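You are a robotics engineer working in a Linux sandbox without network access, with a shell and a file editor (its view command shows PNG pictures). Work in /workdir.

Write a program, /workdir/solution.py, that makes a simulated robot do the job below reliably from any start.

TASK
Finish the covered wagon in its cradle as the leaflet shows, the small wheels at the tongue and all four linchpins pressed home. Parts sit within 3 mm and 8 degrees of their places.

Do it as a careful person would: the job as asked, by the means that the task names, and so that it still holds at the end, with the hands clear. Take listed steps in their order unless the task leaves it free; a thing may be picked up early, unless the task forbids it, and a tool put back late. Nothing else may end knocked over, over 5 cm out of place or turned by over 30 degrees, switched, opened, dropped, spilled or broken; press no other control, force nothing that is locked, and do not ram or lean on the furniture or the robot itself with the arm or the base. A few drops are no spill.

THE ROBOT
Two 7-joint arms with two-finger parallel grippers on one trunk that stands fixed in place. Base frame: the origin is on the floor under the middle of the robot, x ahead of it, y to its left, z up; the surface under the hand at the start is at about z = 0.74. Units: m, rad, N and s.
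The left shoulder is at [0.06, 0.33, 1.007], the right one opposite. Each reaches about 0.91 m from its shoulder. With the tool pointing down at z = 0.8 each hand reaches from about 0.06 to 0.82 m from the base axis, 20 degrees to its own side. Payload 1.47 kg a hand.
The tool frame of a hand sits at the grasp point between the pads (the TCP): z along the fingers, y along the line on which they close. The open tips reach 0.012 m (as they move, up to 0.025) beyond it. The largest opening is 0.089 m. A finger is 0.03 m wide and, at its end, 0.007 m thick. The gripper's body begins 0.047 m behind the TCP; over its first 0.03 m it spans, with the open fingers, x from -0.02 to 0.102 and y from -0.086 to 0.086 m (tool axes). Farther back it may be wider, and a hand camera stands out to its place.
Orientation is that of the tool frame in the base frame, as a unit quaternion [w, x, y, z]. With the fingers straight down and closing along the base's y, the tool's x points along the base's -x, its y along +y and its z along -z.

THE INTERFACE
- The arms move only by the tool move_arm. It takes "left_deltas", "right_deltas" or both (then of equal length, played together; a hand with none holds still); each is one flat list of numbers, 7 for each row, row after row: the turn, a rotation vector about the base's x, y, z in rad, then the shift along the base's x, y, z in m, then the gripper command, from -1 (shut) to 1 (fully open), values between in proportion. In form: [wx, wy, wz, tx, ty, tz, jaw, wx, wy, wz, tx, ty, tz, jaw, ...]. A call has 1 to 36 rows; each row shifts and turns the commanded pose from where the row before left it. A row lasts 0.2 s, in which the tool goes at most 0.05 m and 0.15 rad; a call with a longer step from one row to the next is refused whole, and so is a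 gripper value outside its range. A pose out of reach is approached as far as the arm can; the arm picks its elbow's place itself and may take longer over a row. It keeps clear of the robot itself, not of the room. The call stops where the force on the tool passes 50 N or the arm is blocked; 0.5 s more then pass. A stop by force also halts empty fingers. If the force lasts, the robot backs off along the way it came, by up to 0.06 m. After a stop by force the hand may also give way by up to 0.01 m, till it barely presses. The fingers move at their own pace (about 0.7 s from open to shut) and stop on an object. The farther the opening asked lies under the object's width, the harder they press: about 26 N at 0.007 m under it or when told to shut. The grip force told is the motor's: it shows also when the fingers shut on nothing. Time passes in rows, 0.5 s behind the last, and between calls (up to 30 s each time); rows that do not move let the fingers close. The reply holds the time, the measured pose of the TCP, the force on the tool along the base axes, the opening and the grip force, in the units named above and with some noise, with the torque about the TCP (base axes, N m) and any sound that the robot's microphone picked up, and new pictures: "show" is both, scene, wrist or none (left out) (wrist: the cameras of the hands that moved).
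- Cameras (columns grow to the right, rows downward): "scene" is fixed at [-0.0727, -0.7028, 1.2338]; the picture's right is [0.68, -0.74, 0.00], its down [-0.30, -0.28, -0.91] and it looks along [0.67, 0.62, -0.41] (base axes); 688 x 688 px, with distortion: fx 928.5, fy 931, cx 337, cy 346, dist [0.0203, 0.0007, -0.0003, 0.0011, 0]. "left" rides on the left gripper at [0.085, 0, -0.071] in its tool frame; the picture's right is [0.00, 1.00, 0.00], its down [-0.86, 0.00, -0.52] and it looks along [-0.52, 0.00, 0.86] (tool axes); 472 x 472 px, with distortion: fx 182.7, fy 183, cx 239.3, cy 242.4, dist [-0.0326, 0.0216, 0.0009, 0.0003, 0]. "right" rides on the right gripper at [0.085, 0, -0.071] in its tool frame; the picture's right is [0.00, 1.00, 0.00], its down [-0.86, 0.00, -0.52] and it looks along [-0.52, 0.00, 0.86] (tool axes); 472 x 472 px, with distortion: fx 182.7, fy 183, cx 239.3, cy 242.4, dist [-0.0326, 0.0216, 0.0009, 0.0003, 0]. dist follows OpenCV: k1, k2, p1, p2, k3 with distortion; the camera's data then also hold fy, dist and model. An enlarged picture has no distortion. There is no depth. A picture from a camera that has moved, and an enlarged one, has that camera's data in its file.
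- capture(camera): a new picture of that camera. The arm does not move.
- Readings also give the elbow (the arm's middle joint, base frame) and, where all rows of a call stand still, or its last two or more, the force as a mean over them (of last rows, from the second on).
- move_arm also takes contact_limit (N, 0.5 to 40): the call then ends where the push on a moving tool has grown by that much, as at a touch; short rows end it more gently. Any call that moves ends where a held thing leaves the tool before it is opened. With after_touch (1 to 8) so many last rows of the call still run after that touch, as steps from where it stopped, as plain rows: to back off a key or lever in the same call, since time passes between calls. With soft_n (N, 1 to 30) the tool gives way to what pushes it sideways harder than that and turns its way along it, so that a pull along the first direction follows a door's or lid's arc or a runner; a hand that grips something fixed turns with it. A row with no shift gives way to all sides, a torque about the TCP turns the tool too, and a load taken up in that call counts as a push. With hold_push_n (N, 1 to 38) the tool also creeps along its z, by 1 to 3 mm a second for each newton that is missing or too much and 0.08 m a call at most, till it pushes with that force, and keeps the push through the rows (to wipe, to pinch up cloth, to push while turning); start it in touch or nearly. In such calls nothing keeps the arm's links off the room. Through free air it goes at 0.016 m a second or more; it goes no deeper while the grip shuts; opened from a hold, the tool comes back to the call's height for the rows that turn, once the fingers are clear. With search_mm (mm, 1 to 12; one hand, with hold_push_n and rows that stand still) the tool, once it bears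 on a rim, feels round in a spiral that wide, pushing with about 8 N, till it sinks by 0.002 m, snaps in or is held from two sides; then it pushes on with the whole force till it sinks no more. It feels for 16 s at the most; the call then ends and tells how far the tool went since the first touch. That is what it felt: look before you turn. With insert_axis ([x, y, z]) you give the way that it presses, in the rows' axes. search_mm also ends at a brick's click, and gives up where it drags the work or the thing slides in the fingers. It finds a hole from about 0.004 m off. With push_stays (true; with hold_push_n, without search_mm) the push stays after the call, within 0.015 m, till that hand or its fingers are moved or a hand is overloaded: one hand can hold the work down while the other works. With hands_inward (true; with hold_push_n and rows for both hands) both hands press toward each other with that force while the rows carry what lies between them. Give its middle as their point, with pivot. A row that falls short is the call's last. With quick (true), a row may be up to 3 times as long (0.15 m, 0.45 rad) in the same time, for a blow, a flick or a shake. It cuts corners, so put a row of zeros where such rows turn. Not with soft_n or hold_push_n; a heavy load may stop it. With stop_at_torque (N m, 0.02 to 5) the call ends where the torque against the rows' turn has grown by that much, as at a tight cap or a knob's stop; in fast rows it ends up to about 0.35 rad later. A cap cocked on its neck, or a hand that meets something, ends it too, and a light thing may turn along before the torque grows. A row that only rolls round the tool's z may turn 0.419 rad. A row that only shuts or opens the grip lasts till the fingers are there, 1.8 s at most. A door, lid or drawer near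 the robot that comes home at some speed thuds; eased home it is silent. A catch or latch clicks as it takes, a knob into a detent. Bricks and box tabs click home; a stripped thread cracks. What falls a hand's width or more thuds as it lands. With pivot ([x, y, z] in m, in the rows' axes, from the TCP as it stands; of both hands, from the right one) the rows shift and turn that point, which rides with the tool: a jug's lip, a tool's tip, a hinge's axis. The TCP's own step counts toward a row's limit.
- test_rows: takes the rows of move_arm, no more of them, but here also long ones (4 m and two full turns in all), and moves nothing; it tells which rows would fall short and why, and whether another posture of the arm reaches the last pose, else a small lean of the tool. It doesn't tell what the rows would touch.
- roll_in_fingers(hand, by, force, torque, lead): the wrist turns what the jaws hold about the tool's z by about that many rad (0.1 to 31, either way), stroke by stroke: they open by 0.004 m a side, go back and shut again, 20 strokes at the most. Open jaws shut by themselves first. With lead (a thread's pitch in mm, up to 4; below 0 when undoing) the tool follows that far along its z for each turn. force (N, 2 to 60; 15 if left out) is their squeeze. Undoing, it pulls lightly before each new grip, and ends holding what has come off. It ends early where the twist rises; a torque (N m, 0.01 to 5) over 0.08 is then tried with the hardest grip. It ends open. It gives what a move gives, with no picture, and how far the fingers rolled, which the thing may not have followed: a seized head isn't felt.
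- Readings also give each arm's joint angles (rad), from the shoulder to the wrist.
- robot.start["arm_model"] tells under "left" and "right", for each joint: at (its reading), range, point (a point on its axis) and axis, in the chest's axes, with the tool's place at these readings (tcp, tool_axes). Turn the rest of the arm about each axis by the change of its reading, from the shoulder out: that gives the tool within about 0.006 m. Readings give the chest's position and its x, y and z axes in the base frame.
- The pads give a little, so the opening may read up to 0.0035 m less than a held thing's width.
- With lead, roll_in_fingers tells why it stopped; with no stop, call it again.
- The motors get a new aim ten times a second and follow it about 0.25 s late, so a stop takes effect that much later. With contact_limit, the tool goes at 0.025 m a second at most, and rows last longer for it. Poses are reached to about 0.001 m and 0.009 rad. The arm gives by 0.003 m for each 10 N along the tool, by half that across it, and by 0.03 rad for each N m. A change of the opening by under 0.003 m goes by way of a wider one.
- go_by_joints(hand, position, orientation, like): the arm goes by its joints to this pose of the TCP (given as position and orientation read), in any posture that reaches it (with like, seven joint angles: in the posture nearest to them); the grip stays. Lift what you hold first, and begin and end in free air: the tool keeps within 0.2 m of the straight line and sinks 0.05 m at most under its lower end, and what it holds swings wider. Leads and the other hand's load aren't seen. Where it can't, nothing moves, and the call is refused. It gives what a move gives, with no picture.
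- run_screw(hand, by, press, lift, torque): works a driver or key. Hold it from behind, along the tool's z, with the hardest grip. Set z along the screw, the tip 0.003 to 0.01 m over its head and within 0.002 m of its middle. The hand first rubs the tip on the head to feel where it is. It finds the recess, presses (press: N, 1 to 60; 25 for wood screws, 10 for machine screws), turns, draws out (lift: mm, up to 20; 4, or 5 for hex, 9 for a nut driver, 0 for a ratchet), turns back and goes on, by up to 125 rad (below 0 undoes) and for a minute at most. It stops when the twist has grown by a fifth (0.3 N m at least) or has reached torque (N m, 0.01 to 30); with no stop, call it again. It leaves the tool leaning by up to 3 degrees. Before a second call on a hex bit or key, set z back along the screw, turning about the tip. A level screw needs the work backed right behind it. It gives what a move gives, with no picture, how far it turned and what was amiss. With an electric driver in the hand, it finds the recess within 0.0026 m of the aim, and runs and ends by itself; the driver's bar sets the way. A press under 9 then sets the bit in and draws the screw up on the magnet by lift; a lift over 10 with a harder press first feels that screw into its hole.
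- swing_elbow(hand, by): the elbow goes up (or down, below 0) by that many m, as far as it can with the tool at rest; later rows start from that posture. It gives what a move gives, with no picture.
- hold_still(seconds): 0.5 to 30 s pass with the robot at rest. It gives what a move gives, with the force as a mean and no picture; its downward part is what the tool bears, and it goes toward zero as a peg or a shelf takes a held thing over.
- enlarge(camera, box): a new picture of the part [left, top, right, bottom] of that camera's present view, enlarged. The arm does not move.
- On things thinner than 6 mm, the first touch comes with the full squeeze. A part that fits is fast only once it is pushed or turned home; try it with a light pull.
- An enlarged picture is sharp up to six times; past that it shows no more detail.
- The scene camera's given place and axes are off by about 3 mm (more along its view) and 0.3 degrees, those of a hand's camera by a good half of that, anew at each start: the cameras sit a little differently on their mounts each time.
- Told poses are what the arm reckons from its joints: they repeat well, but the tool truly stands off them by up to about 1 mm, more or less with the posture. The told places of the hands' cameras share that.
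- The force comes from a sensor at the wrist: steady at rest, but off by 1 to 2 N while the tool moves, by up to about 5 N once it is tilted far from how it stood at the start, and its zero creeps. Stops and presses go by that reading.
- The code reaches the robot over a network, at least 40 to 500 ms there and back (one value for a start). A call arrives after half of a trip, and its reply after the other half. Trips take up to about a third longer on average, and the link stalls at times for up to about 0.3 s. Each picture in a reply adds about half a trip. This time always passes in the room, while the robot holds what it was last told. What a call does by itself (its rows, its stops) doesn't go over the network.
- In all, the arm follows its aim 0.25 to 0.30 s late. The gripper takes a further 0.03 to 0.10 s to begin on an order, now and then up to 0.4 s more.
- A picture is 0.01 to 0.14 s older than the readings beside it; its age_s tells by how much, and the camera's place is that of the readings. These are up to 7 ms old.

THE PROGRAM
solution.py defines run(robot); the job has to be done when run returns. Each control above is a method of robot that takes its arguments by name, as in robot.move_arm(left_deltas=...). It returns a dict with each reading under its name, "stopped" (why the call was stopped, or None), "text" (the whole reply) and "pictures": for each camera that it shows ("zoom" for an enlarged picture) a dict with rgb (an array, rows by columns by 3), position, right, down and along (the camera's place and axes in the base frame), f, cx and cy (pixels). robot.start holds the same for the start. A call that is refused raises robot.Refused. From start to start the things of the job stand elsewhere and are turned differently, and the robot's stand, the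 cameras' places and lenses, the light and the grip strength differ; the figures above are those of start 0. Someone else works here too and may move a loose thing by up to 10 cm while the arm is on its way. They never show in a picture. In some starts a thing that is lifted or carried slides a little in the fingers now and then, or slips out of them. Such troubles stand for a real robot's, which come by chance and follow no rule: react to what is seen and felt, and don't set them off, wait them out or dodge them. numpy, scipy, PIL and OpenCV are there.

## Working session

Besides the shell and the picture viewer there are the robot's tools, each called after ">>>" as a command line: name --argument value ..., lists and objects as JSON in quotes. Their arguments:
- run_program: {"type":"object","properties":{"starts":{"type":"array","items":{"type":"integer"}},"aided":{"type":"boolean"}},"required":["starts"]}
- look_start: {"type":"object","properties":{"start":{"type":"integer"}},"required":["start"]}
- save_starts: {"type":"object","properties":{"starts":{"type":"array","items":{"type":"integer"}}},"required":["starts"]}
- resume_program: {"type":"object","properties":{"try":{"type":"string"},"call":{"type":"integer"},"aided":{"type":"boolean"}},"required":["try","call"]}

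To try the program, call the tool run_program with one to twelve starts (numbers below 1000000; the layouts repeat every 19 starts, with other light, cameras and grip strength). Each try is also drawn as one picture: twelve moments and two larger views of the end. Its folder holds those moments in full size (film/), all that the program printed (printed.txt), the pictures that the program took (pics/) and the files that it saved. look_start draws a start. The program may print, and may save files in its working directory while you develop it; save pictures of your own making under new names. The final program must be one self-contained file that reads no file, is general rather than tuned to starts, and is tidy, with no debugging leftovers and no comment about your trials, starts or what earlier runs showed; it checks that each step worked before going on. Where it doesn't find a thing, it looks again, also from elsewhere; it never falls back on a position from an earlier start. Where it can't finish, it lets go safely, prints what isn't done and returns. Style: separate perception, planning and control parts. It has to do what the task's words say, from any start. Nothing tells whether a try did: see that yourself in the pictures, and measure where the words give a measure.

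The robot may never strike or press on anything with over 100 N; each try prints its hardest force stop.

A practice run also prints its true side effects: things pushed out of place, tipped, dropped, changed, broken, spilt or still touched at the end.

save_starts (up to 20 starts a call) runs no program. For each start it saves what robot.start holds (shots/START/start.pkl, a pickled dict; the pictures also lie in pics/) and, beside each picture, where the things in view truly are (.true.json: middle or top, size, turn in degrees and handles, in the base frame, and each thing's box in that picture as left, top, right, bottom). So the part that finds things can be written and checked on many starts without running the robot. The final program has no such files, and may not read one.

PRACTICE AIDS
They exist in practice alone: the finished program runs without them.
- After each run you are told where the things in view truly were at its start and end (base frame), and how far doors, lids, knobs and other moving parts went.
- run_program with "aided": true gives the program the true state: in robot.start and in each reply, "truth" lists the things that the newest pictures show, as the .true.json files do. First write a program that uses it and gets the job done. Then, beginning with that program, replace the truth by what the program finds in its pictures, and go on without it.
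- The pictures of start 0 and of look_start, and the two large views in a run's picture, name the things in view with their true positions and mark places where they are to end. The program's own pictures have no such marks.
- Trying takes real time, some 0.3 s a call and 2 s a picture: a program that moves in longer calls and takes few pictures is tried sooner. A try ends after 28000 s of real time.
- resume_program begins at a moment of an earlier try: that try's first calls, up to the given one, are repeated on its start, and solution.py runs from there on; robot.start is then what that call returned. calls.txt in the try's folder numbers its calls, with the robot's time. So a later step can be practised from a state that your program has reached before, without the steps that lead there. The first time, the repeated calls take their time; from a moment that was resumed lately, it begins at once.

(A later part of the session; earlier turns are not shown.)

View /workdir/runs/002_start0/pics/001_zoom.png

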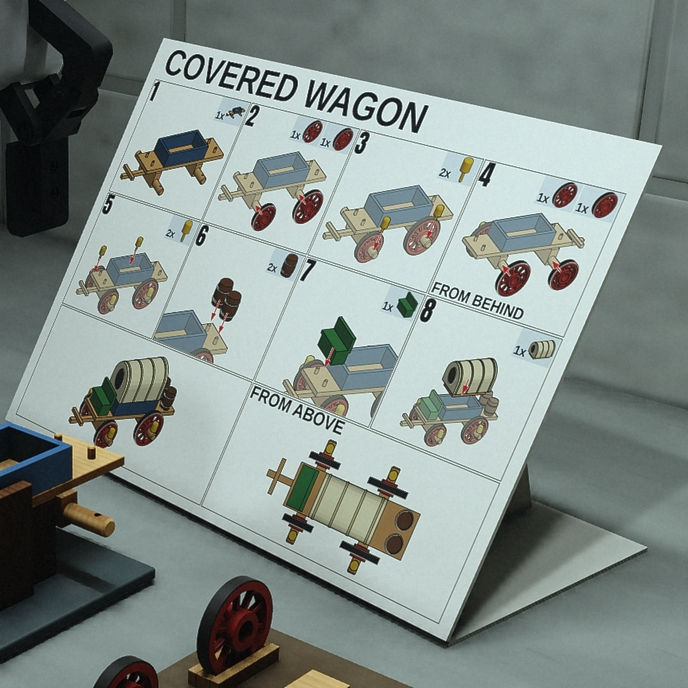

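View /workdir/runs/002_start0/pics/002_zoom.png

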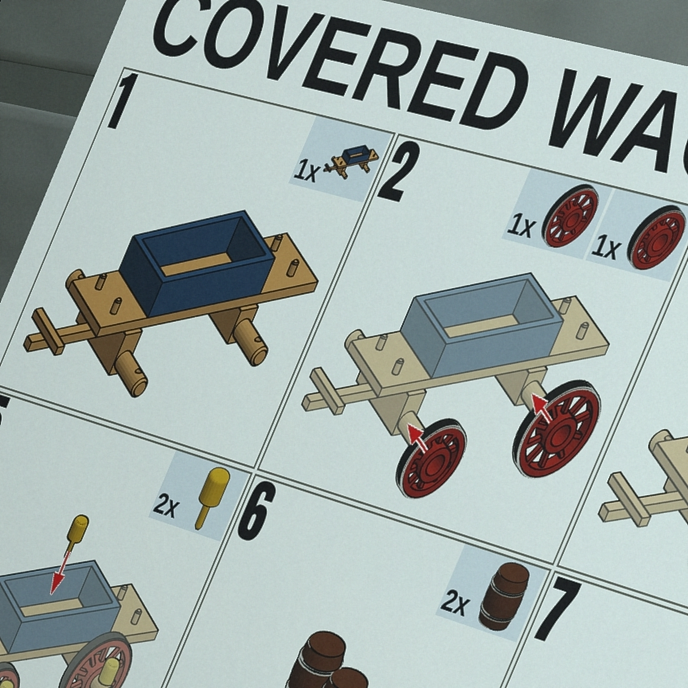

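View /workdir/runs/002_start0/pics/003_zoom.png

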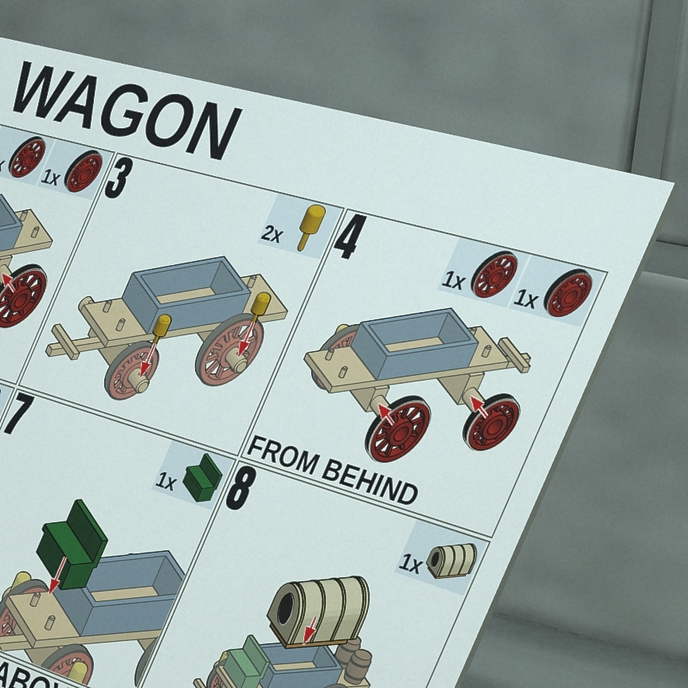

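View /workdir/runs/002_start0/pics/004_zoom.png

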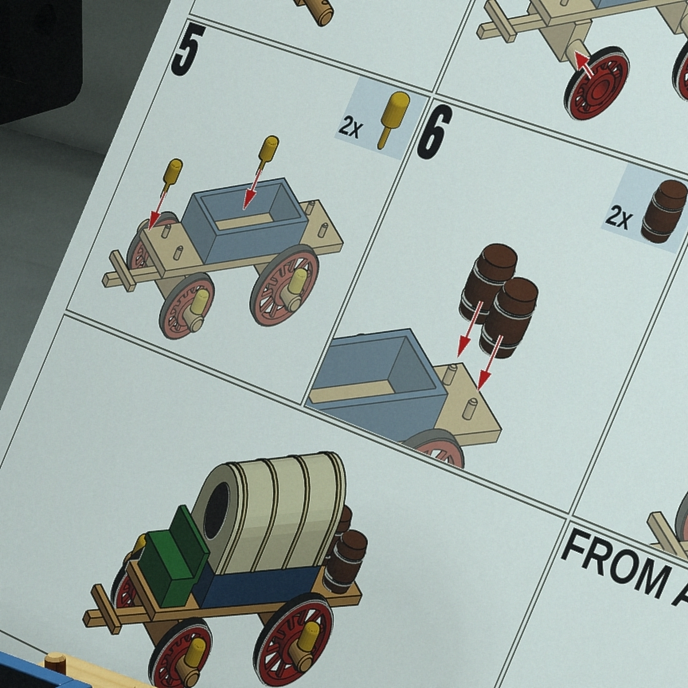

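View /workdir/runs/002_start0/pics/005_zoom.png

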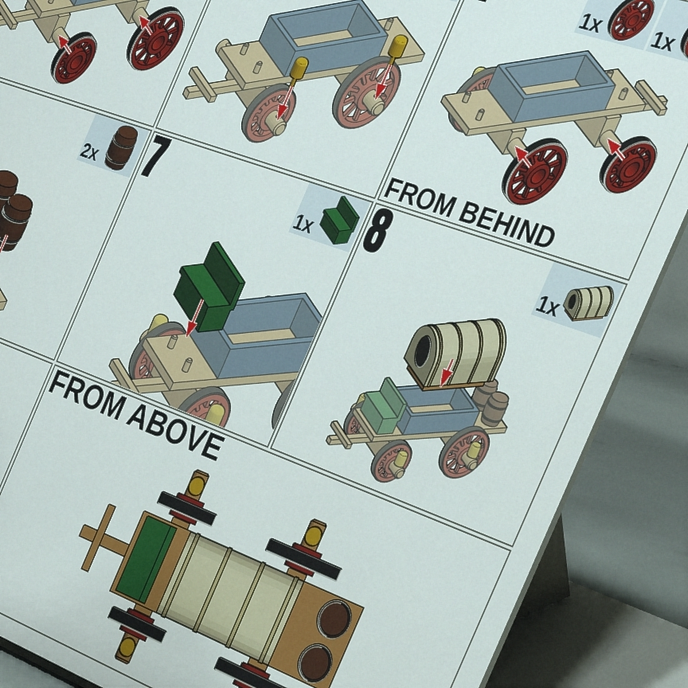

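View /workdir/runs/002_start0/pics/006_zoom.png

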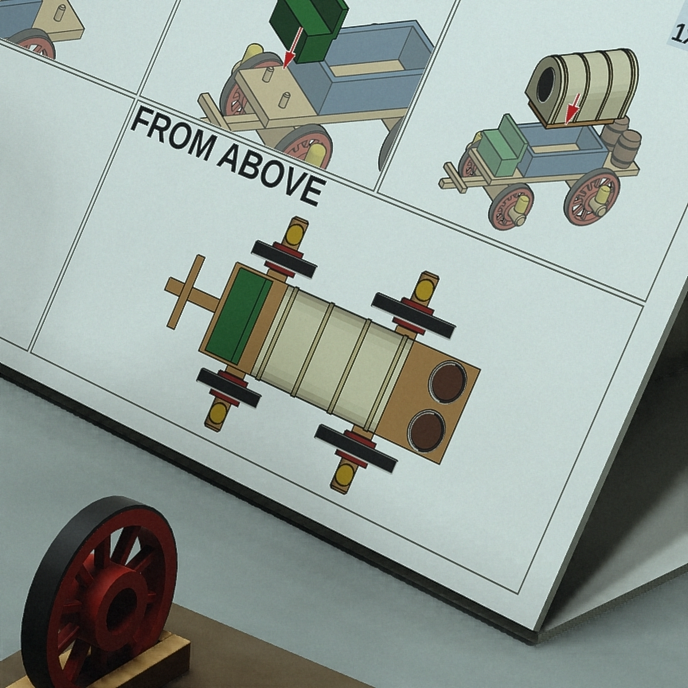

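View /workdir/runs/002_start0/pics/007_zoom.png

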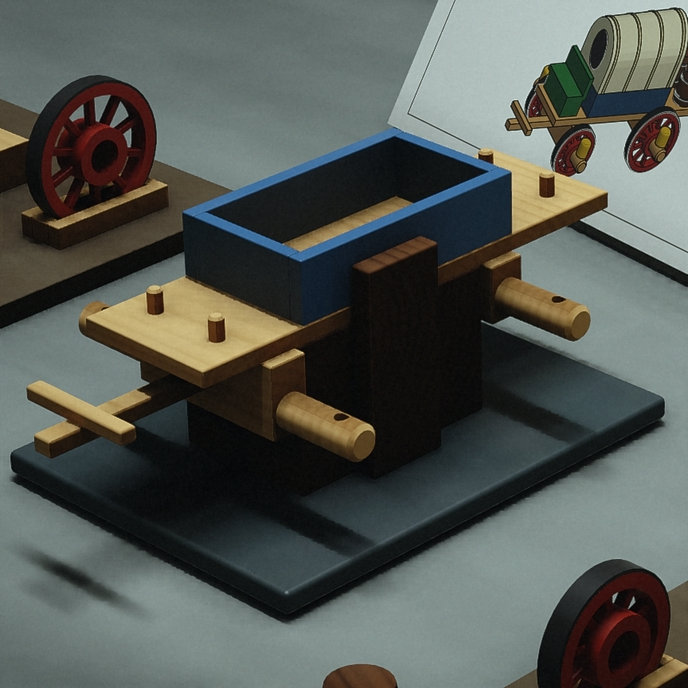

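View /workdir/runs/002_start0/pics/008_zoom.png

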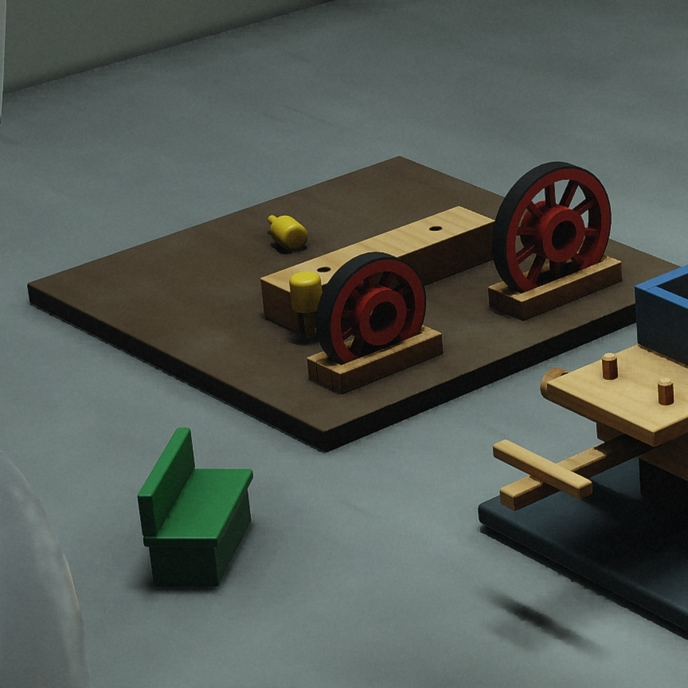

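View /workdir/runs/002_start0/pics/009_zoom.png

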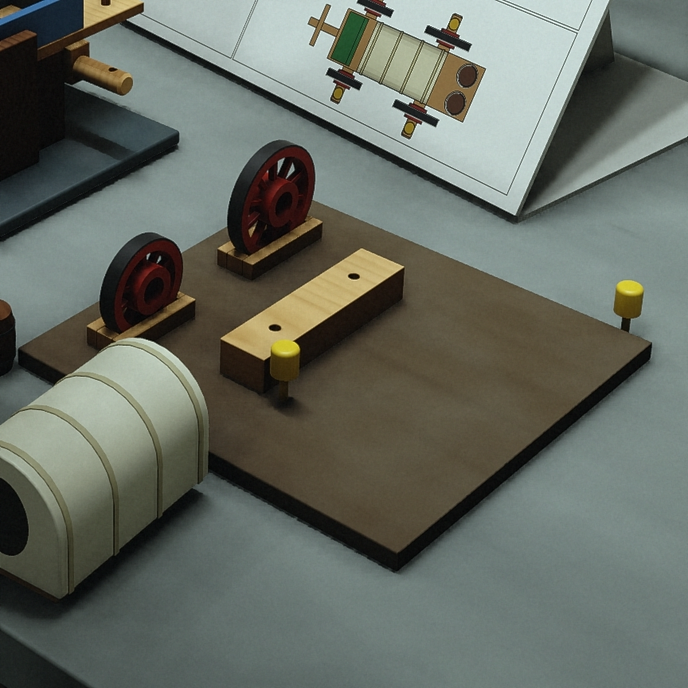

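```bash
cd /workdir; cat > dump.py <<'E'
import json,pickle,glob
for s in range(19):
    d={}
    for c in ('scene','left','right'):
        for t in json.load(open(f'shots/{s}/pics/000_{c}.true.json'))['things']:
            d[(t['name'],tuple(t['centre']))]=t
    st=pickle.load(open(f'shots/{s}/start.pkl','rb'))
    print('==',s,st['left_position'],st['right_position'],st['chest position'],st['pictures']['scene']['position'])
    for k in sorted(d):
        t=d[k]; print('  ',t['name'],t['centre'],t['size'],t['yaw'],t['tilt'],t['foot_top_z'])
E
python3 dump.py | head -c 29000
```

```text
== 0 [0.349, 0.1771, 1.1065] [0.4373, -0.1512, 1.0364] [0.0002, -0.0, 1.0071] [-0.0727 -0.7028  1.2338]
   hood and wheel board [0.53, -0.28, 0.753] [0.2, 0.19, 0.026] -90.0 0 [0.74, 0.766]
   large wagon wheel [0.572, -0.21, 0.777] [0.055, 0.055, 0.014] -180.0 90 [0.749, 0.804]
   large wagon wheel [0.6, 0.148, 0.777] [0.055, 0.055, 0.014] -180.0 90 [0.749, 0.804]
   linchpin [0.482, -0.289, 0.762] [0.012, 0.012, 0.027] 135.0 0 [0.749, 0.776]
   linchpin [0.507, 0.186, 0.762] [0.012, 0.012, 0.027] -128.0 0 [0.749, 0.776]
   linchpin [0.557, 0.275, 0.755] [0.012, 0.012, 0.027] -12.0 90 [0.748, 0.762]
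   linchpin [0.632, -0.363, 0.753] [0.012, 0.012, 0.027] 52.0 0 [0.74, 0.767]
   seat and wheel board [0.557, 0.218, 0.753] [0.2, 0.19, 0.026] -89.0 0 [0.74, 0.766]
   small wagon wheel [0.482, -0.21, 0.772] [0.045, 0.045, 0.014] -2.0 90 [0.749, 0.794]
   small wagon wheel [0.51, 0.147, 0.772] [0.045, 0.045, 0.014] 2.0 90 [0.749, 0.794]
   wagon body [0.539, -0.035, 0.803] [0.126, 0.218, 0.054] -90.0 0 [0.776, 0.83]
   wagon cradle [0.55, -0.035, 0.781] [0.13, 0.17, 0.082] -90.0 0 [0.74, 0.822]
   wagon hood [0.375, -0.275, 0.77] [0.054, 0.092, 0.06] 95.0 0 [0.74, 0.8]
   wagon seat [0.391, 0.085, 0.758] [0.05, 0.025, 0.036] 42.0 0 [0.74, 0.776]
   water barrel [0.427, -0.171, 0.754] [0.023, 0.023, 0.028] 66.0 0 [0.74, 0.768]
   water barrel [0.587, 0.063, 0.754] [0.023, 0.023, 0.028] -171.0 0 [0.74, 0.768]
== 1 [0.3454, 0.1835, 1.117] [0.3602, -0.1542, 1.0911] [-0.0, -0.0001, 1.007] [ 0.0663 -1.0068  1.1944]
   hood and wheel board [0.53, -0.33, 0.753] [0.2, 0.19, 0.026] -90.0 0 [0.74, 0.766]
   large wagon wheel [0.572, -0.26, 0.777] [0.055, 0.055, 0.014] -180.0 90 [0.749, 0.804]
   large wagon wheel [0.573, 0.072, 0.777] [0.055, 0.055, 0.014] -174.0 90 [0.749, 0.804]
   linchpin [0.438, -0.35, 0.762] [0.012, 0.012, 0.027] -136.0 0 [0.749, 0.776]
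   linchpin [0.444, 0.111, 0.762] [0.012, 0.012, 0.027] 44.0 0 [0.749, 0.776]
   linchpin [0.536, -0.336, 0.762] [0.012, 0.012, 0.027] 16.0 0 [0.749, 0.776]
   linchpin [0.601, 0.185, 0.762] [0.012, 0.012, 0.027] -79.0 0 [0.749, 0.776]
   seat and wheel board [0.523, 0.136, 0.753] [0.2, 0.19, 0.026] -83.0 0 [0.74, 0.766]
   small wagon wheel [0.482, -0.26, 0.772] [0.045, 0.045, 0.014] -2.0 90 [0.749, 0.794]
   small wagon wheel [0.484, 0.061, 0.772] [0.045, 0.045, 0.014] 8.0 90 [0.749, 0.794]
   wagon body [0.539, -0.085, 0.803] [0.126, 0.218, 0.054] -90.0 0 [0.776, 0.83]
   wagon cradle [0.55, -0.085, 0.781] [0.13, 0.17, 0.082] -90.0 0 [0.74, 0.822]
   wagon hood [0.46, -0.529, 0.77] [0.054, 0.092, 0.06] 158.0 0 [0.74, 0.8]
   wagon seat [0.415, 0.306, 0.758] [0.05, 0.025, 0.036] 132.0 0 [0.74, 0.776]
   water barrel [0.499, 0.205, 0.763] [0.023, 0.023, 0.028] -10.0 0 [0.749, 0.777]
   water barrel [0.703, -0.276, 0.754] [0.023, 0.023, 0.028] 62.0 0 [0.74, 0.768]
== 2 [0.4211, 0.2974, 1.0554] [0.3882, -0.0503, 1.0709] [-0.0002, -0.0, 1.0072] [ 0.183  -0.771   1.2468]
   hood and wheel board [0.443, -0.249, 0.753] [0.2, 0.19, 0.026] -91.0 0 [0.74, 0.766]
   large wagon wheel [0.476, 0.194, 0.777] [0.055, 0.055, 0.014] 172.0 90 [0.749, 0.804]
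   large wagon wheel [0.487, -0.18, 0.777] [0.055, 0.055, 0.014] 179.0 90 [0.749, 0.804]
   linchpin [0.315, -0.203, 0.753] [0.012, 0.012, 0.027] -110.0 0 [0.74, 0.767]
   linchpin [0.317, 0.209, 0.753] [0.012, 0.012, 0.027] 123.0 0 [0.74, 0.767]
   linchpin [0.444, 0.229, 0.762] [0.012, 0.012, 0.027] -63.0 0 [0.749, 0.776]
   linchpin [0.466, -0.205, 0.762] [0.012, 0.012, 0.027] -178.0 0 [0.749, 0.776]
   seat and wheel board [0.443, 0.268, 0.753] [0.2, 0.19, 0.026] -97.0 0 [0.74, 0.766]
   small wagon wheel [0.387, 0.205, 0.772] [0.045, 0.045, 0.014] -6.0 90 [0.749, 0.794]
   small wagon wheel [0.397, -0.178, 0.772] [0.045, 0.045, 0.014] -3.0 90 [0.749, 0.794]
   wagon body [0.439, 0.015, 0.803] [0.126, 0.218, 0.054] -90.0 0 [0.776, 0.83]
   wagon cradle [0.45, 0.015, 0.781] [0.13, 0.17, 0.082] -90.0 0 [0.74, 0.822]
   wagon hood [0.282, -0.291, 0.77] [0.054, 0.092, 0.06] -148.0 0 [0.74, 0.8]
   wagon seat [0.34, 0.114, 0.758] [0.05, 0.025, 0.036] 177.0 0 [0.74, 0.776]
   water barrel [0.335, -0.118, 0.754] [0.023, 0.023, 0.028] 34.0 0 [0.74, 0.768]
   water barrel [0.44, 0.314, 0.763] [0.023, 0.023, 0.028] -116.0 0 [0.749, 0.777]
== 3 [0.4088, 0.2169, 1.0431] [0.3668, -0.1369, 1.1041] [-0.0, -0.0, 1.0069] [ 0.1084 -0.8361  1.1107]
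   hood and wheel board [0.445, -0.246, 0.753] [0.2, 0.19, 0.026] -90.0 0 [0.74, 0.766]
   large wagon wheel [0.482, 0.142, 0.777] [0.055, 0.055, 0.014] 179.0 90 [0.749, 0.804]
   large wagon wheel [0.487, -0.176, 0.777] [0.055, 0.055, 0.014] -180.0 90 [0.749, 0.804]
   linchpin [0.379, 0.214, 0.762] [0.012, 0.012, 0.027] 0.0 0 [0.749, 0.776]
   linchpin [0.395, -0.318, 0.762] [0.012, 0.012, 0.027] -140.0 0 [0.749, 0.776]
   linchpin [0.51, 0.218, 0.762] [0.012, 0.012, 0.027] -43.0 0 [0.749, 0.776]
   linchpin [0.532, -0.251, 0.762] [0.012, 0.012, 0.027] -47.0 0 [0.749, 0.776]
   seat and wheel board [0.441, 0.212, 0.753] [0.2, 0.19, 0.026] -91.0 0 [0.74, 0.766]
   small wagon wheel [0.392, 0.143, 0.772] [0.045, 0.045, 0.014] 1.0 90 [0.749, 0.794]
   small wagon wheel [0.397, -0.176, 0.772] [0.045, 0.045, 0.014] -2.0 90 [0.749, 0.794]
   wagon body [0.439, -0.035, 0.803] [0.126, 0.218, 0.054] -90.0 0 [0.776, 0.83]
   wagon cradle [0.45, -0.035, 0.781] [0.13, 0.17, 0.082] -90.0 0 [0.74, 0.822]
   wagon hood [0.288, -0.348, 0.767] [0.054, 0.092, 0.06] 3.0 90 [0.74, 0.794]
   wagon seat [0.366, 0.073, 0.758] [0.05, 0.025, 0.036] -114.0 0 [0.74, 0.776]
   water barrel [0.267, 0.001, 0.754] [0.023, 0.023, 0.028] -61.0 0 [0.74, 0.768]
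   water barrel [0.327, -0.223, 0.754] [0.023, 0.023, 0.028] -8.0 0 [0.74, 0.768]
== 4 [0.3454, 0.1834, 1.1237] [0.384, -0.0771, 1.1232] [-0.0, -0.0001, 1.0069] [-0.0352 -0.0083  1.4903]
   hood and wheel board [0.451, -0.246, 0.753] [0.2, 0.19, 0.026] -85.0 0 [0.74, 0.766]
   large wagon wheel [0.477, 0.132, 0.777] [0.055, 0.055, 0.014] 180.0 90 [0.749, 0.804]
   large wagon wheel [0.487, -0.173, 0.777] [0.055, 0.055, 0.014] -175.0 90 [0.749, 0.804]
   linchpin [0.377, 0.192, 0.762] [0.012, 0.012, 0.027] -111.0 0 [0.749, 0.776]
   linchpin [0.417, -0.269, 0.762] [0.012, 0.012, 0.027] -104.0 0 [0.749, 0.776]
   linchpin [0.497, 0.171, 0.762] [0.012, 0.012, 0.027] 178.0 0 [0.749, 0.776]
   linchpin [0.525, -0.322, 0.762] [0.012, 0.012, 0.027] 145.0 0 [0.749, 0.776]
   seat and wheel board [0.435, 0.202, 0.753] [0.2, 0.19, 0.026] -90.0 0 [0.74, 0.766]
   small wagon wheel [0.387, 0.132, 0.772] [0.045, 0.045, 0.014] 2.0 90 [0.749, 0.794]
   small wagon wheel [0.397, -0.181, 0.772] [0.045, 0.045, 0.014] 4.0 90 [0.749, 0.794]
   wagon body [0.439, -0.035, 0.803] [0.126, 0.218, 0.054] -90.0 0 [0.776, 0.83]
   wagon cradle [0.45, -0.035, 0.781] [0.13, 0.17, 0.082] -90.0 0 [0.74, 0.822]
   wagon hood [0.279, -0.392, 0.77] [0.054, 0.092, 0.06] 117.0 0 [0.74, 0.8]
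   wagon seat [0.3, 0.311, 0.753] [0.05, 0.025, 0.036] 77.0 86 [0.739, 0.766]
   water barrel [0.431, -0.321, 0.763] [0.023, 0.023, 0.028] 116.0 0 [0.749, 0.777]
   water barrel [0.507, 0.064, 0.754] [0.023, 0.023, 0.028] 87.0 0 [0.74, 0.768]
== 5 [0.3658, 0.1397, 1.0993] [0.3383, -0.1974, 1.1277] [0.0001, 0.0, 1.0069] [-0.1145 -1.2131  1.4679]
   hood and wheel board [0.422, -0.359, 0.753] [0.2, 0.19, 0.026] -104.0 0 [0.74, 0.766]
   large wagon wheel [0.472, 0.09, 0.777] [0.055, 0.055, 0.014] 179.0 90 [0.749, 0.804]
   large wagon wheel [0.48, -0.302, 0.777] [0.055, 0.055, 0.014] 165.0 90 [0.749, 0.804]
   linchpin [0.324, 0.219, 0.753] [0.012, 0.012, 0.027] -111.0 0 [0.74, 0.767]
   linchpin [0.406, -0.312, 0.762] [0.012, 0.012, 0.027] 19.0 0 [0.749, 0.776]
   linchpin [0.417, 0.224, 0.762] [0.012, 0.012, 0.027] 90.0 0 [0.749, 0.776]
   linchpin [0.521, -0.349, 0.762] [0.012, 0.012, 0.027] 11.0 0 [0.749, 0.776]
   seat and wheel board [0.43, 0.16, 0.753] [0.2, 0.19, 0.026] -90.0 0 [0.74, 0.766]
   small wagon wheel [0.382, 0.09, 0.772] [0.045, 0.045, 0.014] 2.0 90 [0.749, 0.794]
   small wagon wheel [0.393, -0.28, 0.772] [0.045, 0.045, 0.014] -12.0 90 [0.749, 0.794]
   wagon body [0.439, -0.085, 0.803] [0.126, 0.218, 0.054] -90.0 0 [0.776, 0.83]
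   wagon cradle [0.45, -0.085, 0.781] [0.13, 0.17, 0.082] -90.0 0 [0.74, 0.822]
   wagon hood [0.52, -0.474, 0.776] [0.054, 0.092, 0.06] 42.0 8 [0.739, 0.812]
   wagon seat [0.272, -0.052, 0.758] [0.05, 0.025, 0.036] -145.0 0 [0.74, 0.776]
   water barrel [0.357, -0.315, 0.763] [0.023, 0.023, 0.028] 179.0 0 [0.749, 0.777]
   water barrel [0.595, 0.294, 0.754] [0.023, 0.023, 0.028] -102.0 0 [0.74, 0.768]
== 6 [0.3819, 0.3501, 1.0828] [0.3853, -0.0702, 1.117] [-0.0001, 0.0001, 1.0071] [ 0.078  -0.8173  1.2592]
   hood and wheel board [0.48, -0.23, 0.753] [0.2, 0.19, 0.026] -90.0 0 [0.74, 0.766]
   large wagon wheel [0.522, -0.16, 0.777] [0.055, 0.055, 0.014] -179.0 90 [0.749, 0.804]
   large wagon wheel [0.523, 0.179, 0.777] [0.055, 0.055, 0.014] 175.0 90 [0.749, 0.804]
   linchpin [0.407, -0.228, 0.762] [0.012, 0.012, 0.027] -105.0 0 [0.749, 0.776]
   linchpin [0.481, 0.315, 0.755] [0.012, 0.012, 0.027] 1.0 90 [0.747, 0.763]
   linchpin [0.559, -0.193, 0.762] [0.012, 0.012, 0.027] -88.0 0 [0.749, 0.776]
   linchpin [0.588, 0.267, 0.753] [0.012, 0.012, 0.027] 157.0 0 [0.74, 0.767]
   seat and wheel board [0.486, 0.252, 0.753] [0.2, 0.19, 0.026] -94.0 0 [0.74, 0.766]
   small wagon wheel [0.432, -0.16, 0.772] [0.045, 0.045, 0.014] -2.0 90 [0.749, 0.794]
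   small wagon wheel [0.433, 0.186, 0.772] [0.045, 0.045, 0.014] -3.0 90 [0.749, 0.794]
   wagon body [0.489, 0.015, 0.803] [0.126, 0.218, 0.054] -90.0 0 [0.776, 0.83]
   wagon cradle [0.5, 0.015, 0.781] [0.13, 0.17, 0.082] -90.0 0 [0.74, 0.822]
   wagon hood [0.442, -0.399, 0.77] [0.054, 0.092, 0.06] 82.0 0 [0.74, 0.8]
   wagon seat [0.45, 0.451, 0.758] [0.05, 0.025, 0.036] -51.0 0 [0.74, 0.776]
   water barrel [0.452, 0.294, 0.763] [0.023, 0.023, 0.028] 176.0 0 [0.749, 0.777]
   water barrel [0.643, -0.243, 0.754] [0.023, 0.023, 0.028] 173.0 0 [0.74, 0.768]
== 7 [0.3817, 0.2617, 1.068] [0.3801, -0.0944, 1.0829] [0.0002, -0.0, 1.007] [-0.0125 -0.6804  1.2244]
   large wagon wheel [0.722, 0.09, 0.777] [0.055, 0.055, 0.014] 179.0 90 [0.749, 0.804]
   large wagon wheel [0.725, -0.236, 0.777] [0.055, 0.055, 0.014] 180.0 90 [0.749, 0.804]
   linchpin [0.552, 0.148, 0.753] [0.012, 0.012, 0.027] 12.0 0 [0.74, 0.767]
   linchpin [0.61, -0.4, 0.762] [0.012, 0.012, 0.027] 151.0 0 [0.749, 0.776]
   linchpin [0.708, 0.148, 0.765] [0.012, 0.012, 0.027] -90.0 0 [0.752, 0.779]
   linchpin [0.731, -0.383, 0.762] [0.012, 0.012, 0.027] -179.0 0 [0.749, 0.776]
   small wagon wheel [0.632, 0.09, 0.772] [0.045, 0.045, 0.014] 2.0 90 [0.749, 0.794]
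   small wagon wheel [0.635, -0.235, 0.772] [0.045, 0.045, 0.014] -2.0 90 [0.749, 0.794]
   wagon body [0.689, -0.085, 0.803] [0.126, 0.218, 0.054] -90.0 0 [0.776, 0.83]
   wagon hood [0.521, -0.231, 0.77] [0.054, 0.092, 0.06] -33.0 0 [0.74, 0.8]
   wagon seat [0.521, 0.243, 0.758] [0.05, 0.025, 0.036] -173.0 0 [0.74, 0.776]
   water barrel [0.535, -0.065, 0.754] [0.023, 0.023, 0.028] 96.0 0 [0.74, 0.768]
   water barrel [0.809, 0.152, 0.754] [0.023, 0.023, 0.028] -85.0 0 [0.74, 0.768]
== 8 [0.3446, 0.186, 1.1056] [0.459, -0.6578, 1.1168] [0.0001, -0.0, 1.0068] [ 0.3264 -0.1978  1.929 ]
   large wagon wheel [0.672, -0.21, 0.777] [0.055, 0.055, 0.014] 179.0 90 [0.749, 0.804]
   large wagon wheel [0.672, 0.14, 0.777] [0.055, 0.055, 0.014] 179.0 90 [0.749, 0.804]
   linchpin [0.532, 0.232, 0.753] [0.012, 0.012, 0.027] -142.0 0 [0.74, 0.767]
   linchpin [0.626, -0.311, 0.762] [0.012, 0.012, 0.027] 12.0 0 [0.749, 0.776]
   linchpin [0.658, 0.198, 0.765] [0.012, 0.012, 0.027] -90.0 0 [0.752, 0.779]
   linchpin [0.767, -0.275, 0.753] [0.012, 0.012, 0.027] -112.0 0 [0.74, 0.767]
   mitre gauge [0.517, -0.78, 0.87] [0.3, 0.019, 0.019] -90.0 0 [0.86, 0.879]Traceback (most recent call last):
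  File "/workdir/dump.py", line 10, in <module>
    t=d[k]; print('  ',t['name'],t['centre'],t['size'],t['yaw'],t['tilt'],t['foot_top_z'])
                                             ~^^^^^^^^
KeyError: 'size'
```

```bash
cd /workdir; python3 -c "
import cv2,numpy as np
ims=[cv2.resize(cv2.imread(f'shots/{s}/pics/000_scene.png'),(460,460),interpolation=cv2.INTER_AREA) for s in range(1,19)]
for j in range(2):
    cv2.imwrite(f'/tmp/m{j}.png',np.vstack([np.hstack(ims[j*9+i*3:j*9+i*3+3]) for i in range(3)]))
"
```

```text
(no output)
```

View /tmp/m0.png

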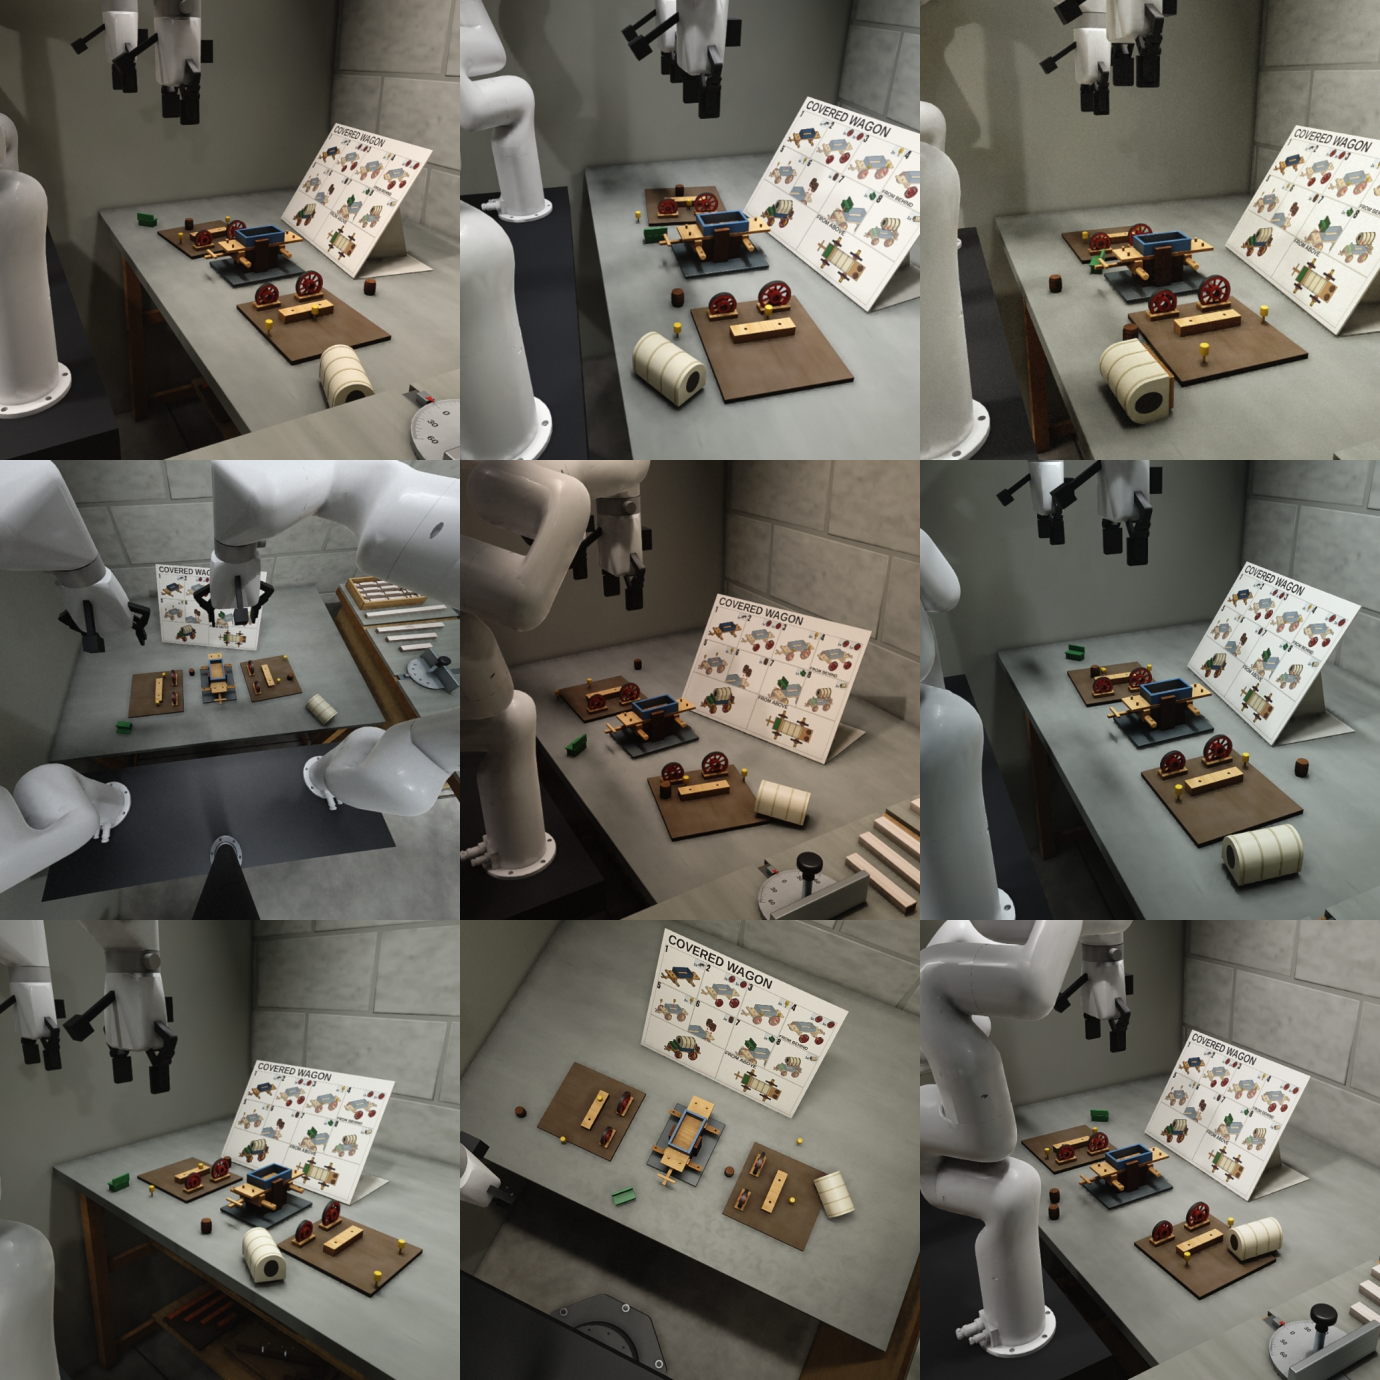

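View /tmp/m1.png

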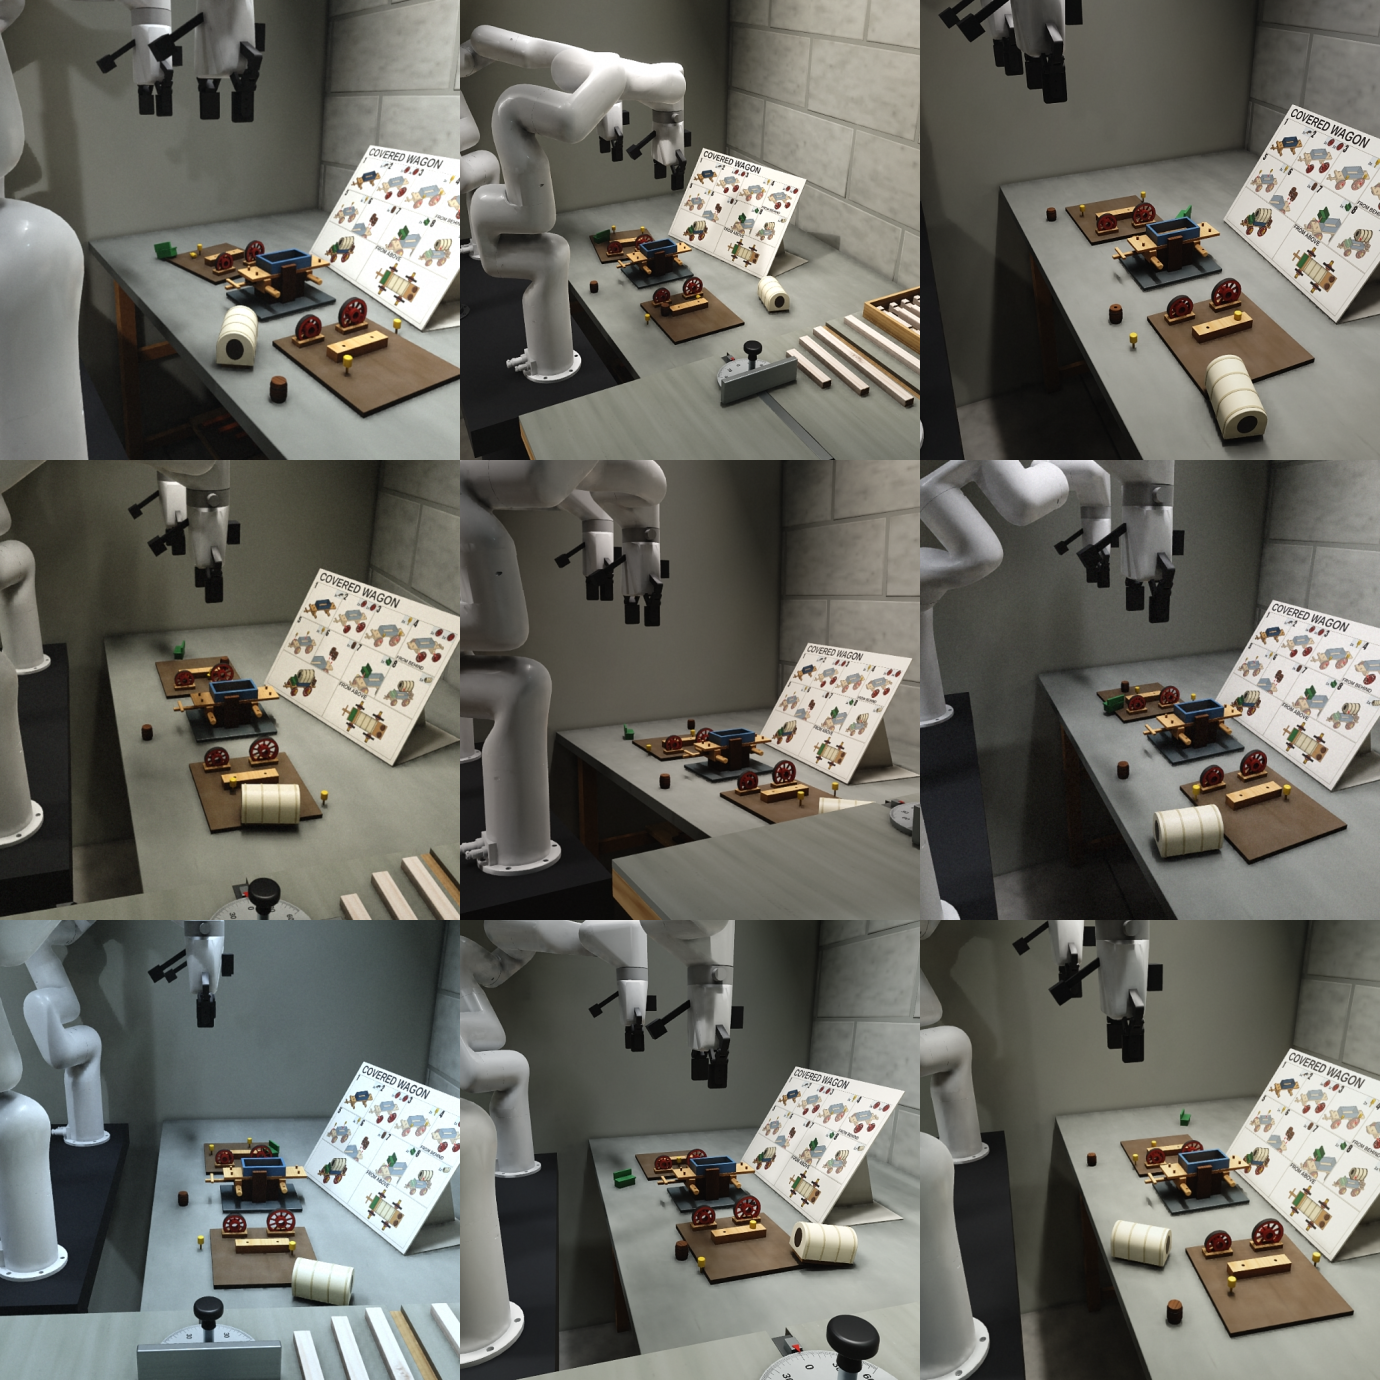

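```bash
cd /workdir; cat > dump.py <<'E'
import json,pickle,glob,sys
short={'small wagon wheel':'sw','large wagon wheel':'lw','linchpin':'pin','water barrel':'bar','wagon seat':'seat','wagon hood':'hood','wagon body':'body','wagon cradle':'cr','hood and wheel board':'bR','seat and wheel board':'bL'}
for s in range(7,19):
    d={}
    for c in ('scene','left','right'):
        for t in json.load(open(f'shots/{s}/pics/000_{c}.true.json'))['things']:
            if 'centre' in t: d[(t['name'],tuple(t['centre']))]=t
            else: d[(t['name'],())]=t
    st=pickle.load(open(f'shots/{s}/start.pkl','rb'))
    print('==',s,st['left_position'],st['right_position'],st['pictures']['scene']['position'])
    o=[]
    for k in sorted(d):
        t=d[k]
        if t['name'] in short: o.append(f"{short[t['name']]} {' '.join(str(round(1000*v)) for v in t['centre'])} y{t['yaw']:.0f}"+(f" T{t['tilt']}" if t['tilt'] and 'wheel' not in t['name'] else ''))
        else: o.append(str(t)[:170])
    print('; '.join(o))
E
python3 dump.py | head -c 29000
```

```text
== 7 [0.3817, 0.2617, 1.068] [0.3801, -0.0944, 1.0829] [-0.0125 -0.6804  1.2244]
lw 722 90 777 y179; lw 725 -236 777 y180; pin 552 148 753 y12; pin 610 -400 762 y151; pin 708 148 765 y-90; pin 731 -383 762 y-179; sw 632 90 772 y2; sw 635 -235 772 y-2; body 689 -85 803 y-90; hood 521 -231 770 y-33; seat 521 243 758 y-173; bar 535 -65 754 y96; bar 809 152 754 y-85
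== 8 [0.3446, 0.186, 1.1056] [0.459, -0.6578, 1.1168] [ 0.3264 -0.1978  1.929 ]
lw 672 -210 777 y179; lw 672 140 777 y179; pin 532 232 753 y-142; pin 626 -311 762 y12; pin 658 198 765 y-90; pin 767 -275 753 y-112; {'name': 'mitre gauge', 'centre': [0.517, -0.78, 0.87], 'size': [0.3, 0.019, 0.019], 'yaw': -90.0, 'tilt': 0, 'foot_top_z': [0.86, 0.879], 'box': [96, 216, 255, 225]}; {'name': 'mitre gauge head', 'centre': [0.517, -0.729, 0.885], 'handles': [[0.457, -0.746, 0.905]], 'moves': 'turns', 'axis': [0.0, 0.0, 1.0], 'pivot': [0.517, -0.72, 0.8; {'name': 'mitre lock knob', 'centre': [0.517, -0.72, 0.927], 'handles': [[0.517, -0.72, 0.942]], 'moves': 'turns', 'axis': [0.0, 0.0, 1.0], 'pivot': [0.517, -0.72, 0.87],; {'name': 'shortest rough log', 'centre': [0.625, -0.74, 0.877], 'size': [0.107, 0.019, 0.014], 'yaw': -90.0, 'tilt': 0, 'foot_top_z': [0.87, 0.884], 'box': [175, 262, 226; sw 582 -210 772 y5; sw 582 140 772 y2; hood 678 -392 777 y136 T11; seat 472 39 758 y-45; bar 550 360 754 y174; bar 630 -156 754 y169
== 9 [0.4162, 0.3347, 1.1077] [0.3858, -0.0668, 1.1105] [-0.1847 -1.0953  1.4653]
lw 472 140 777 y179; lw 483 -258 777 y-178; pin 351 179 762 y-121; pin 388 -351 762 y-77; pin 509 223 762 y138; pin 541 -294 753 y135; bL 430 210 753 y-90; sw 382 140 772 y2; sw 393 -263 772 y7; body 439 -35 803 y-90; cr 450 -35 781 y-90; hood 523 -383 779 y83; {'name': 'wagon leaflet', 'centre': [0.736, -0.025, 0.873], 'size': [0.42, 0.193, 0.265], 'yaw': -90.0, 'tilt': 0, 'foot_top_z': [0.74, 1.005], 'box': [165, 264, 343, 382; seat 583 330 758 y141; bar 255 -59 754 y130; bar 285 1 754 y60
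== 10 [0.3951, 0.2417, 1.0968] [0.3858, -0.0665, 1.0991] [ 0.056  -0.6819  1.1201]
bR 532 -225 753 y-90; lw 575 -155 777 y-180; lw 603 194 777 y-170; pin 476 -252 762 y143; pin 498 306 755 y-177 T90; pin 520 312 762 y24; pin 637 -193 753 y36; bL 550 255 753 y-80; sw 485 -155 772 y-2; sw 515 178 772 y11; body 539 15 803 y-90; cr 550 15 781 y-90; hood 378 -119 770 y-36; seat 447 347 765 y121 T18; bar 368 -242 754 y-75; bar 542 112 754 y176
== 11 [0.4175, 0.2007, 1.0393] [0.4442, -0.1302, 1.052] [-0.2077 -1.4718  1.5493]
bR 430 -280 753 y-90; lw 472 -210 777 y-179; lw 472 103 777 y171; pin 316 -269 753 y25; pin 439 268 762 y153; pin 478 -240 755 y1 T90; pin 518 218 762 y-176; bL 442 178 753 y-99; sw 382 -210 772 y-2; sw 383 117 772 y-8; body 439 -35 803 y-90; cr 450 -35 781 y-90; hood 644 -329 770 y164; seat 384 233 767 y-164; bar 257 -52 754 y134; bar 368 -261 763 y179
== 12 [0.3663, 0.138, 1.1152] [0.3667, -0.1369, 1.1252] [ 0.1855 -0.8917  1.2845]
lw 622 -260 777 y179; lw 622 90 777 y180; pin 436 -287 753 y-155; pin 509 194 762 y124; pin 608 -318 765 y-90; pin 674 210 762 y82; bL 580 160 753 y-90; sw 532 -260 772 y2; sw 532 90 772 y2; body 589 -85 803 y-90; cr 600 -85 781 y-90; hood 504 -469 775 y-14 T7; seat 721 83 758 y-135; bar 436 -210 754 y146 T180; bar 441 222 754 y-9
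== 13 [0.4494, 0.281, 1.0402] [0.448, -0.1147, 1.0495] [ 0.2233 -1.2072  1.3885]
bR 480 -330 753 y-90; lw 522 -260 777 y178; lw 522 90 777 y179; pin 443 124 762 y39; pin 444 -337 762 y69; pin 500 125 762 y179 T180; pin 590 -396 753 y9; bL 480 160 753 y-90; sw 432 -260 772 y6; sw 432 90 772 y2; body 489 -85 803 y-90; cr 500 -85 781 y-90; hood 485 -420 779 y77; seat 455 305 758 y-107; bar 321 -106 754 y-63; bar 550 183 763 y179
== 14 [0.4076, 0.2202, 1.1373] [0.3809, -0.092, 1.0923] [-0.1455 -1.2562  1.1514]
lw 622 -260 777 y-180; lw 633 81 777 y177; pin 493 124 753 y21; pin 578 -369 762 y111; pin 652 183 762 y-167; pin 673 -357 762 y-169; bL 595 153 753 y-93; sw 532 -260 772 y-2; sw 543 85 772 y-1; body 589 -85 803 y-90; cr 600 -85 781 y-90; hood 573 -498 770 y-133; seat 524 320 758 y72; bar 414 -126 754 y16; bar 732 335 754 y-113
== 15 [0.5163, 0.368, 1.0411] [0.4476, -0.1182, 1.0594] [ 0.1696 -0.7579  1.193 ]
bR 590 -272 753 y-88; lw 629 150 777 y-179; lw 630 -201 777 y-178; pin 497 -223 762 y103; pin 578 240 762 y8; pin 640 -281 762 y-38; pin 705 161 753 y-89; bL 584 218 753 y-88; sw 539 147 772 y3; sw 540 -204 772 y0; body 589 -35 803 y-90; cr 600 -35 781 y-90; hood 436 -306 770 y80; seat 492 187 767 y-163; bar 413 -97 754 y140; bar 561 289 763 y-168
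== 16 [0.3982, 0.2344, 1.1078] [0.3822, -0.0872, 1.1412] [ 0.3492 -1.3322  1.3351]
lw 522 -260 777 y180; lw 522 90 777 y179; pin 366 -295 753 y7; pin 403 171 762 y71; pin 506 219 762 y-91; pin 532 -340 762 y61; bL 480 160 753 y-90; sw 432 -260 772 y1; sw 432 90 772 y2; body 489 -85 803 y-90; cr 500 -85 781 y-90; hood 562 -464 774 y67 T16; seat 554 154 767 y-70; bar 331 -100 754 y-170; bar 555 22 754 y-138
== 17 [0.3784, 0.2671, 1.0662] [0.4448, -0.1288, 1.036] [ 0.1964 -0.875   1.1411]
bR 487 -206 753 y-89; lw 522 190 777 y179; lw 527 -135 777 y-180; pin 391 -272 753 y10; pin 481 219 762 y-124; pin 515 -193 765 y-89; pin 607 222 753 y-49; bL 480 260 753 y-90; sw 432 190 772 y2; sw 437 -137 772 y6; body 489 15 803 y-90; cr 500 15 781 y-90; hood 598 -292 777 y83 T10; seat 325 145 758 y25; bar 372 -219 754 y106; bar 544 128 754 y-6
== 18 [0.3373, 0.2006, 1.1403] [0.3664, -0.1382, 1.0857] [ 0.1848 -0.8542  1.2404]
bR 538 -321 753 y-93; lw 584 -253 777 y177; lw 588 103 777 y178; pin 454 124 762 y-173; pin 474 -342 762 y22; pin 520 188 762 y-169; pin 639 -316 753 y-73; bL 547 174 753 y-91; sw 494 -248 772 y-5; sw 498 105 772 y0; body 539 -35 803 y-90; cr 550 -35 781 y-90; hood 372 -206 770 y56; seat 676 373 758 y60; bar 359 175 754 y93; bar 376 -361 754 y-132
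```

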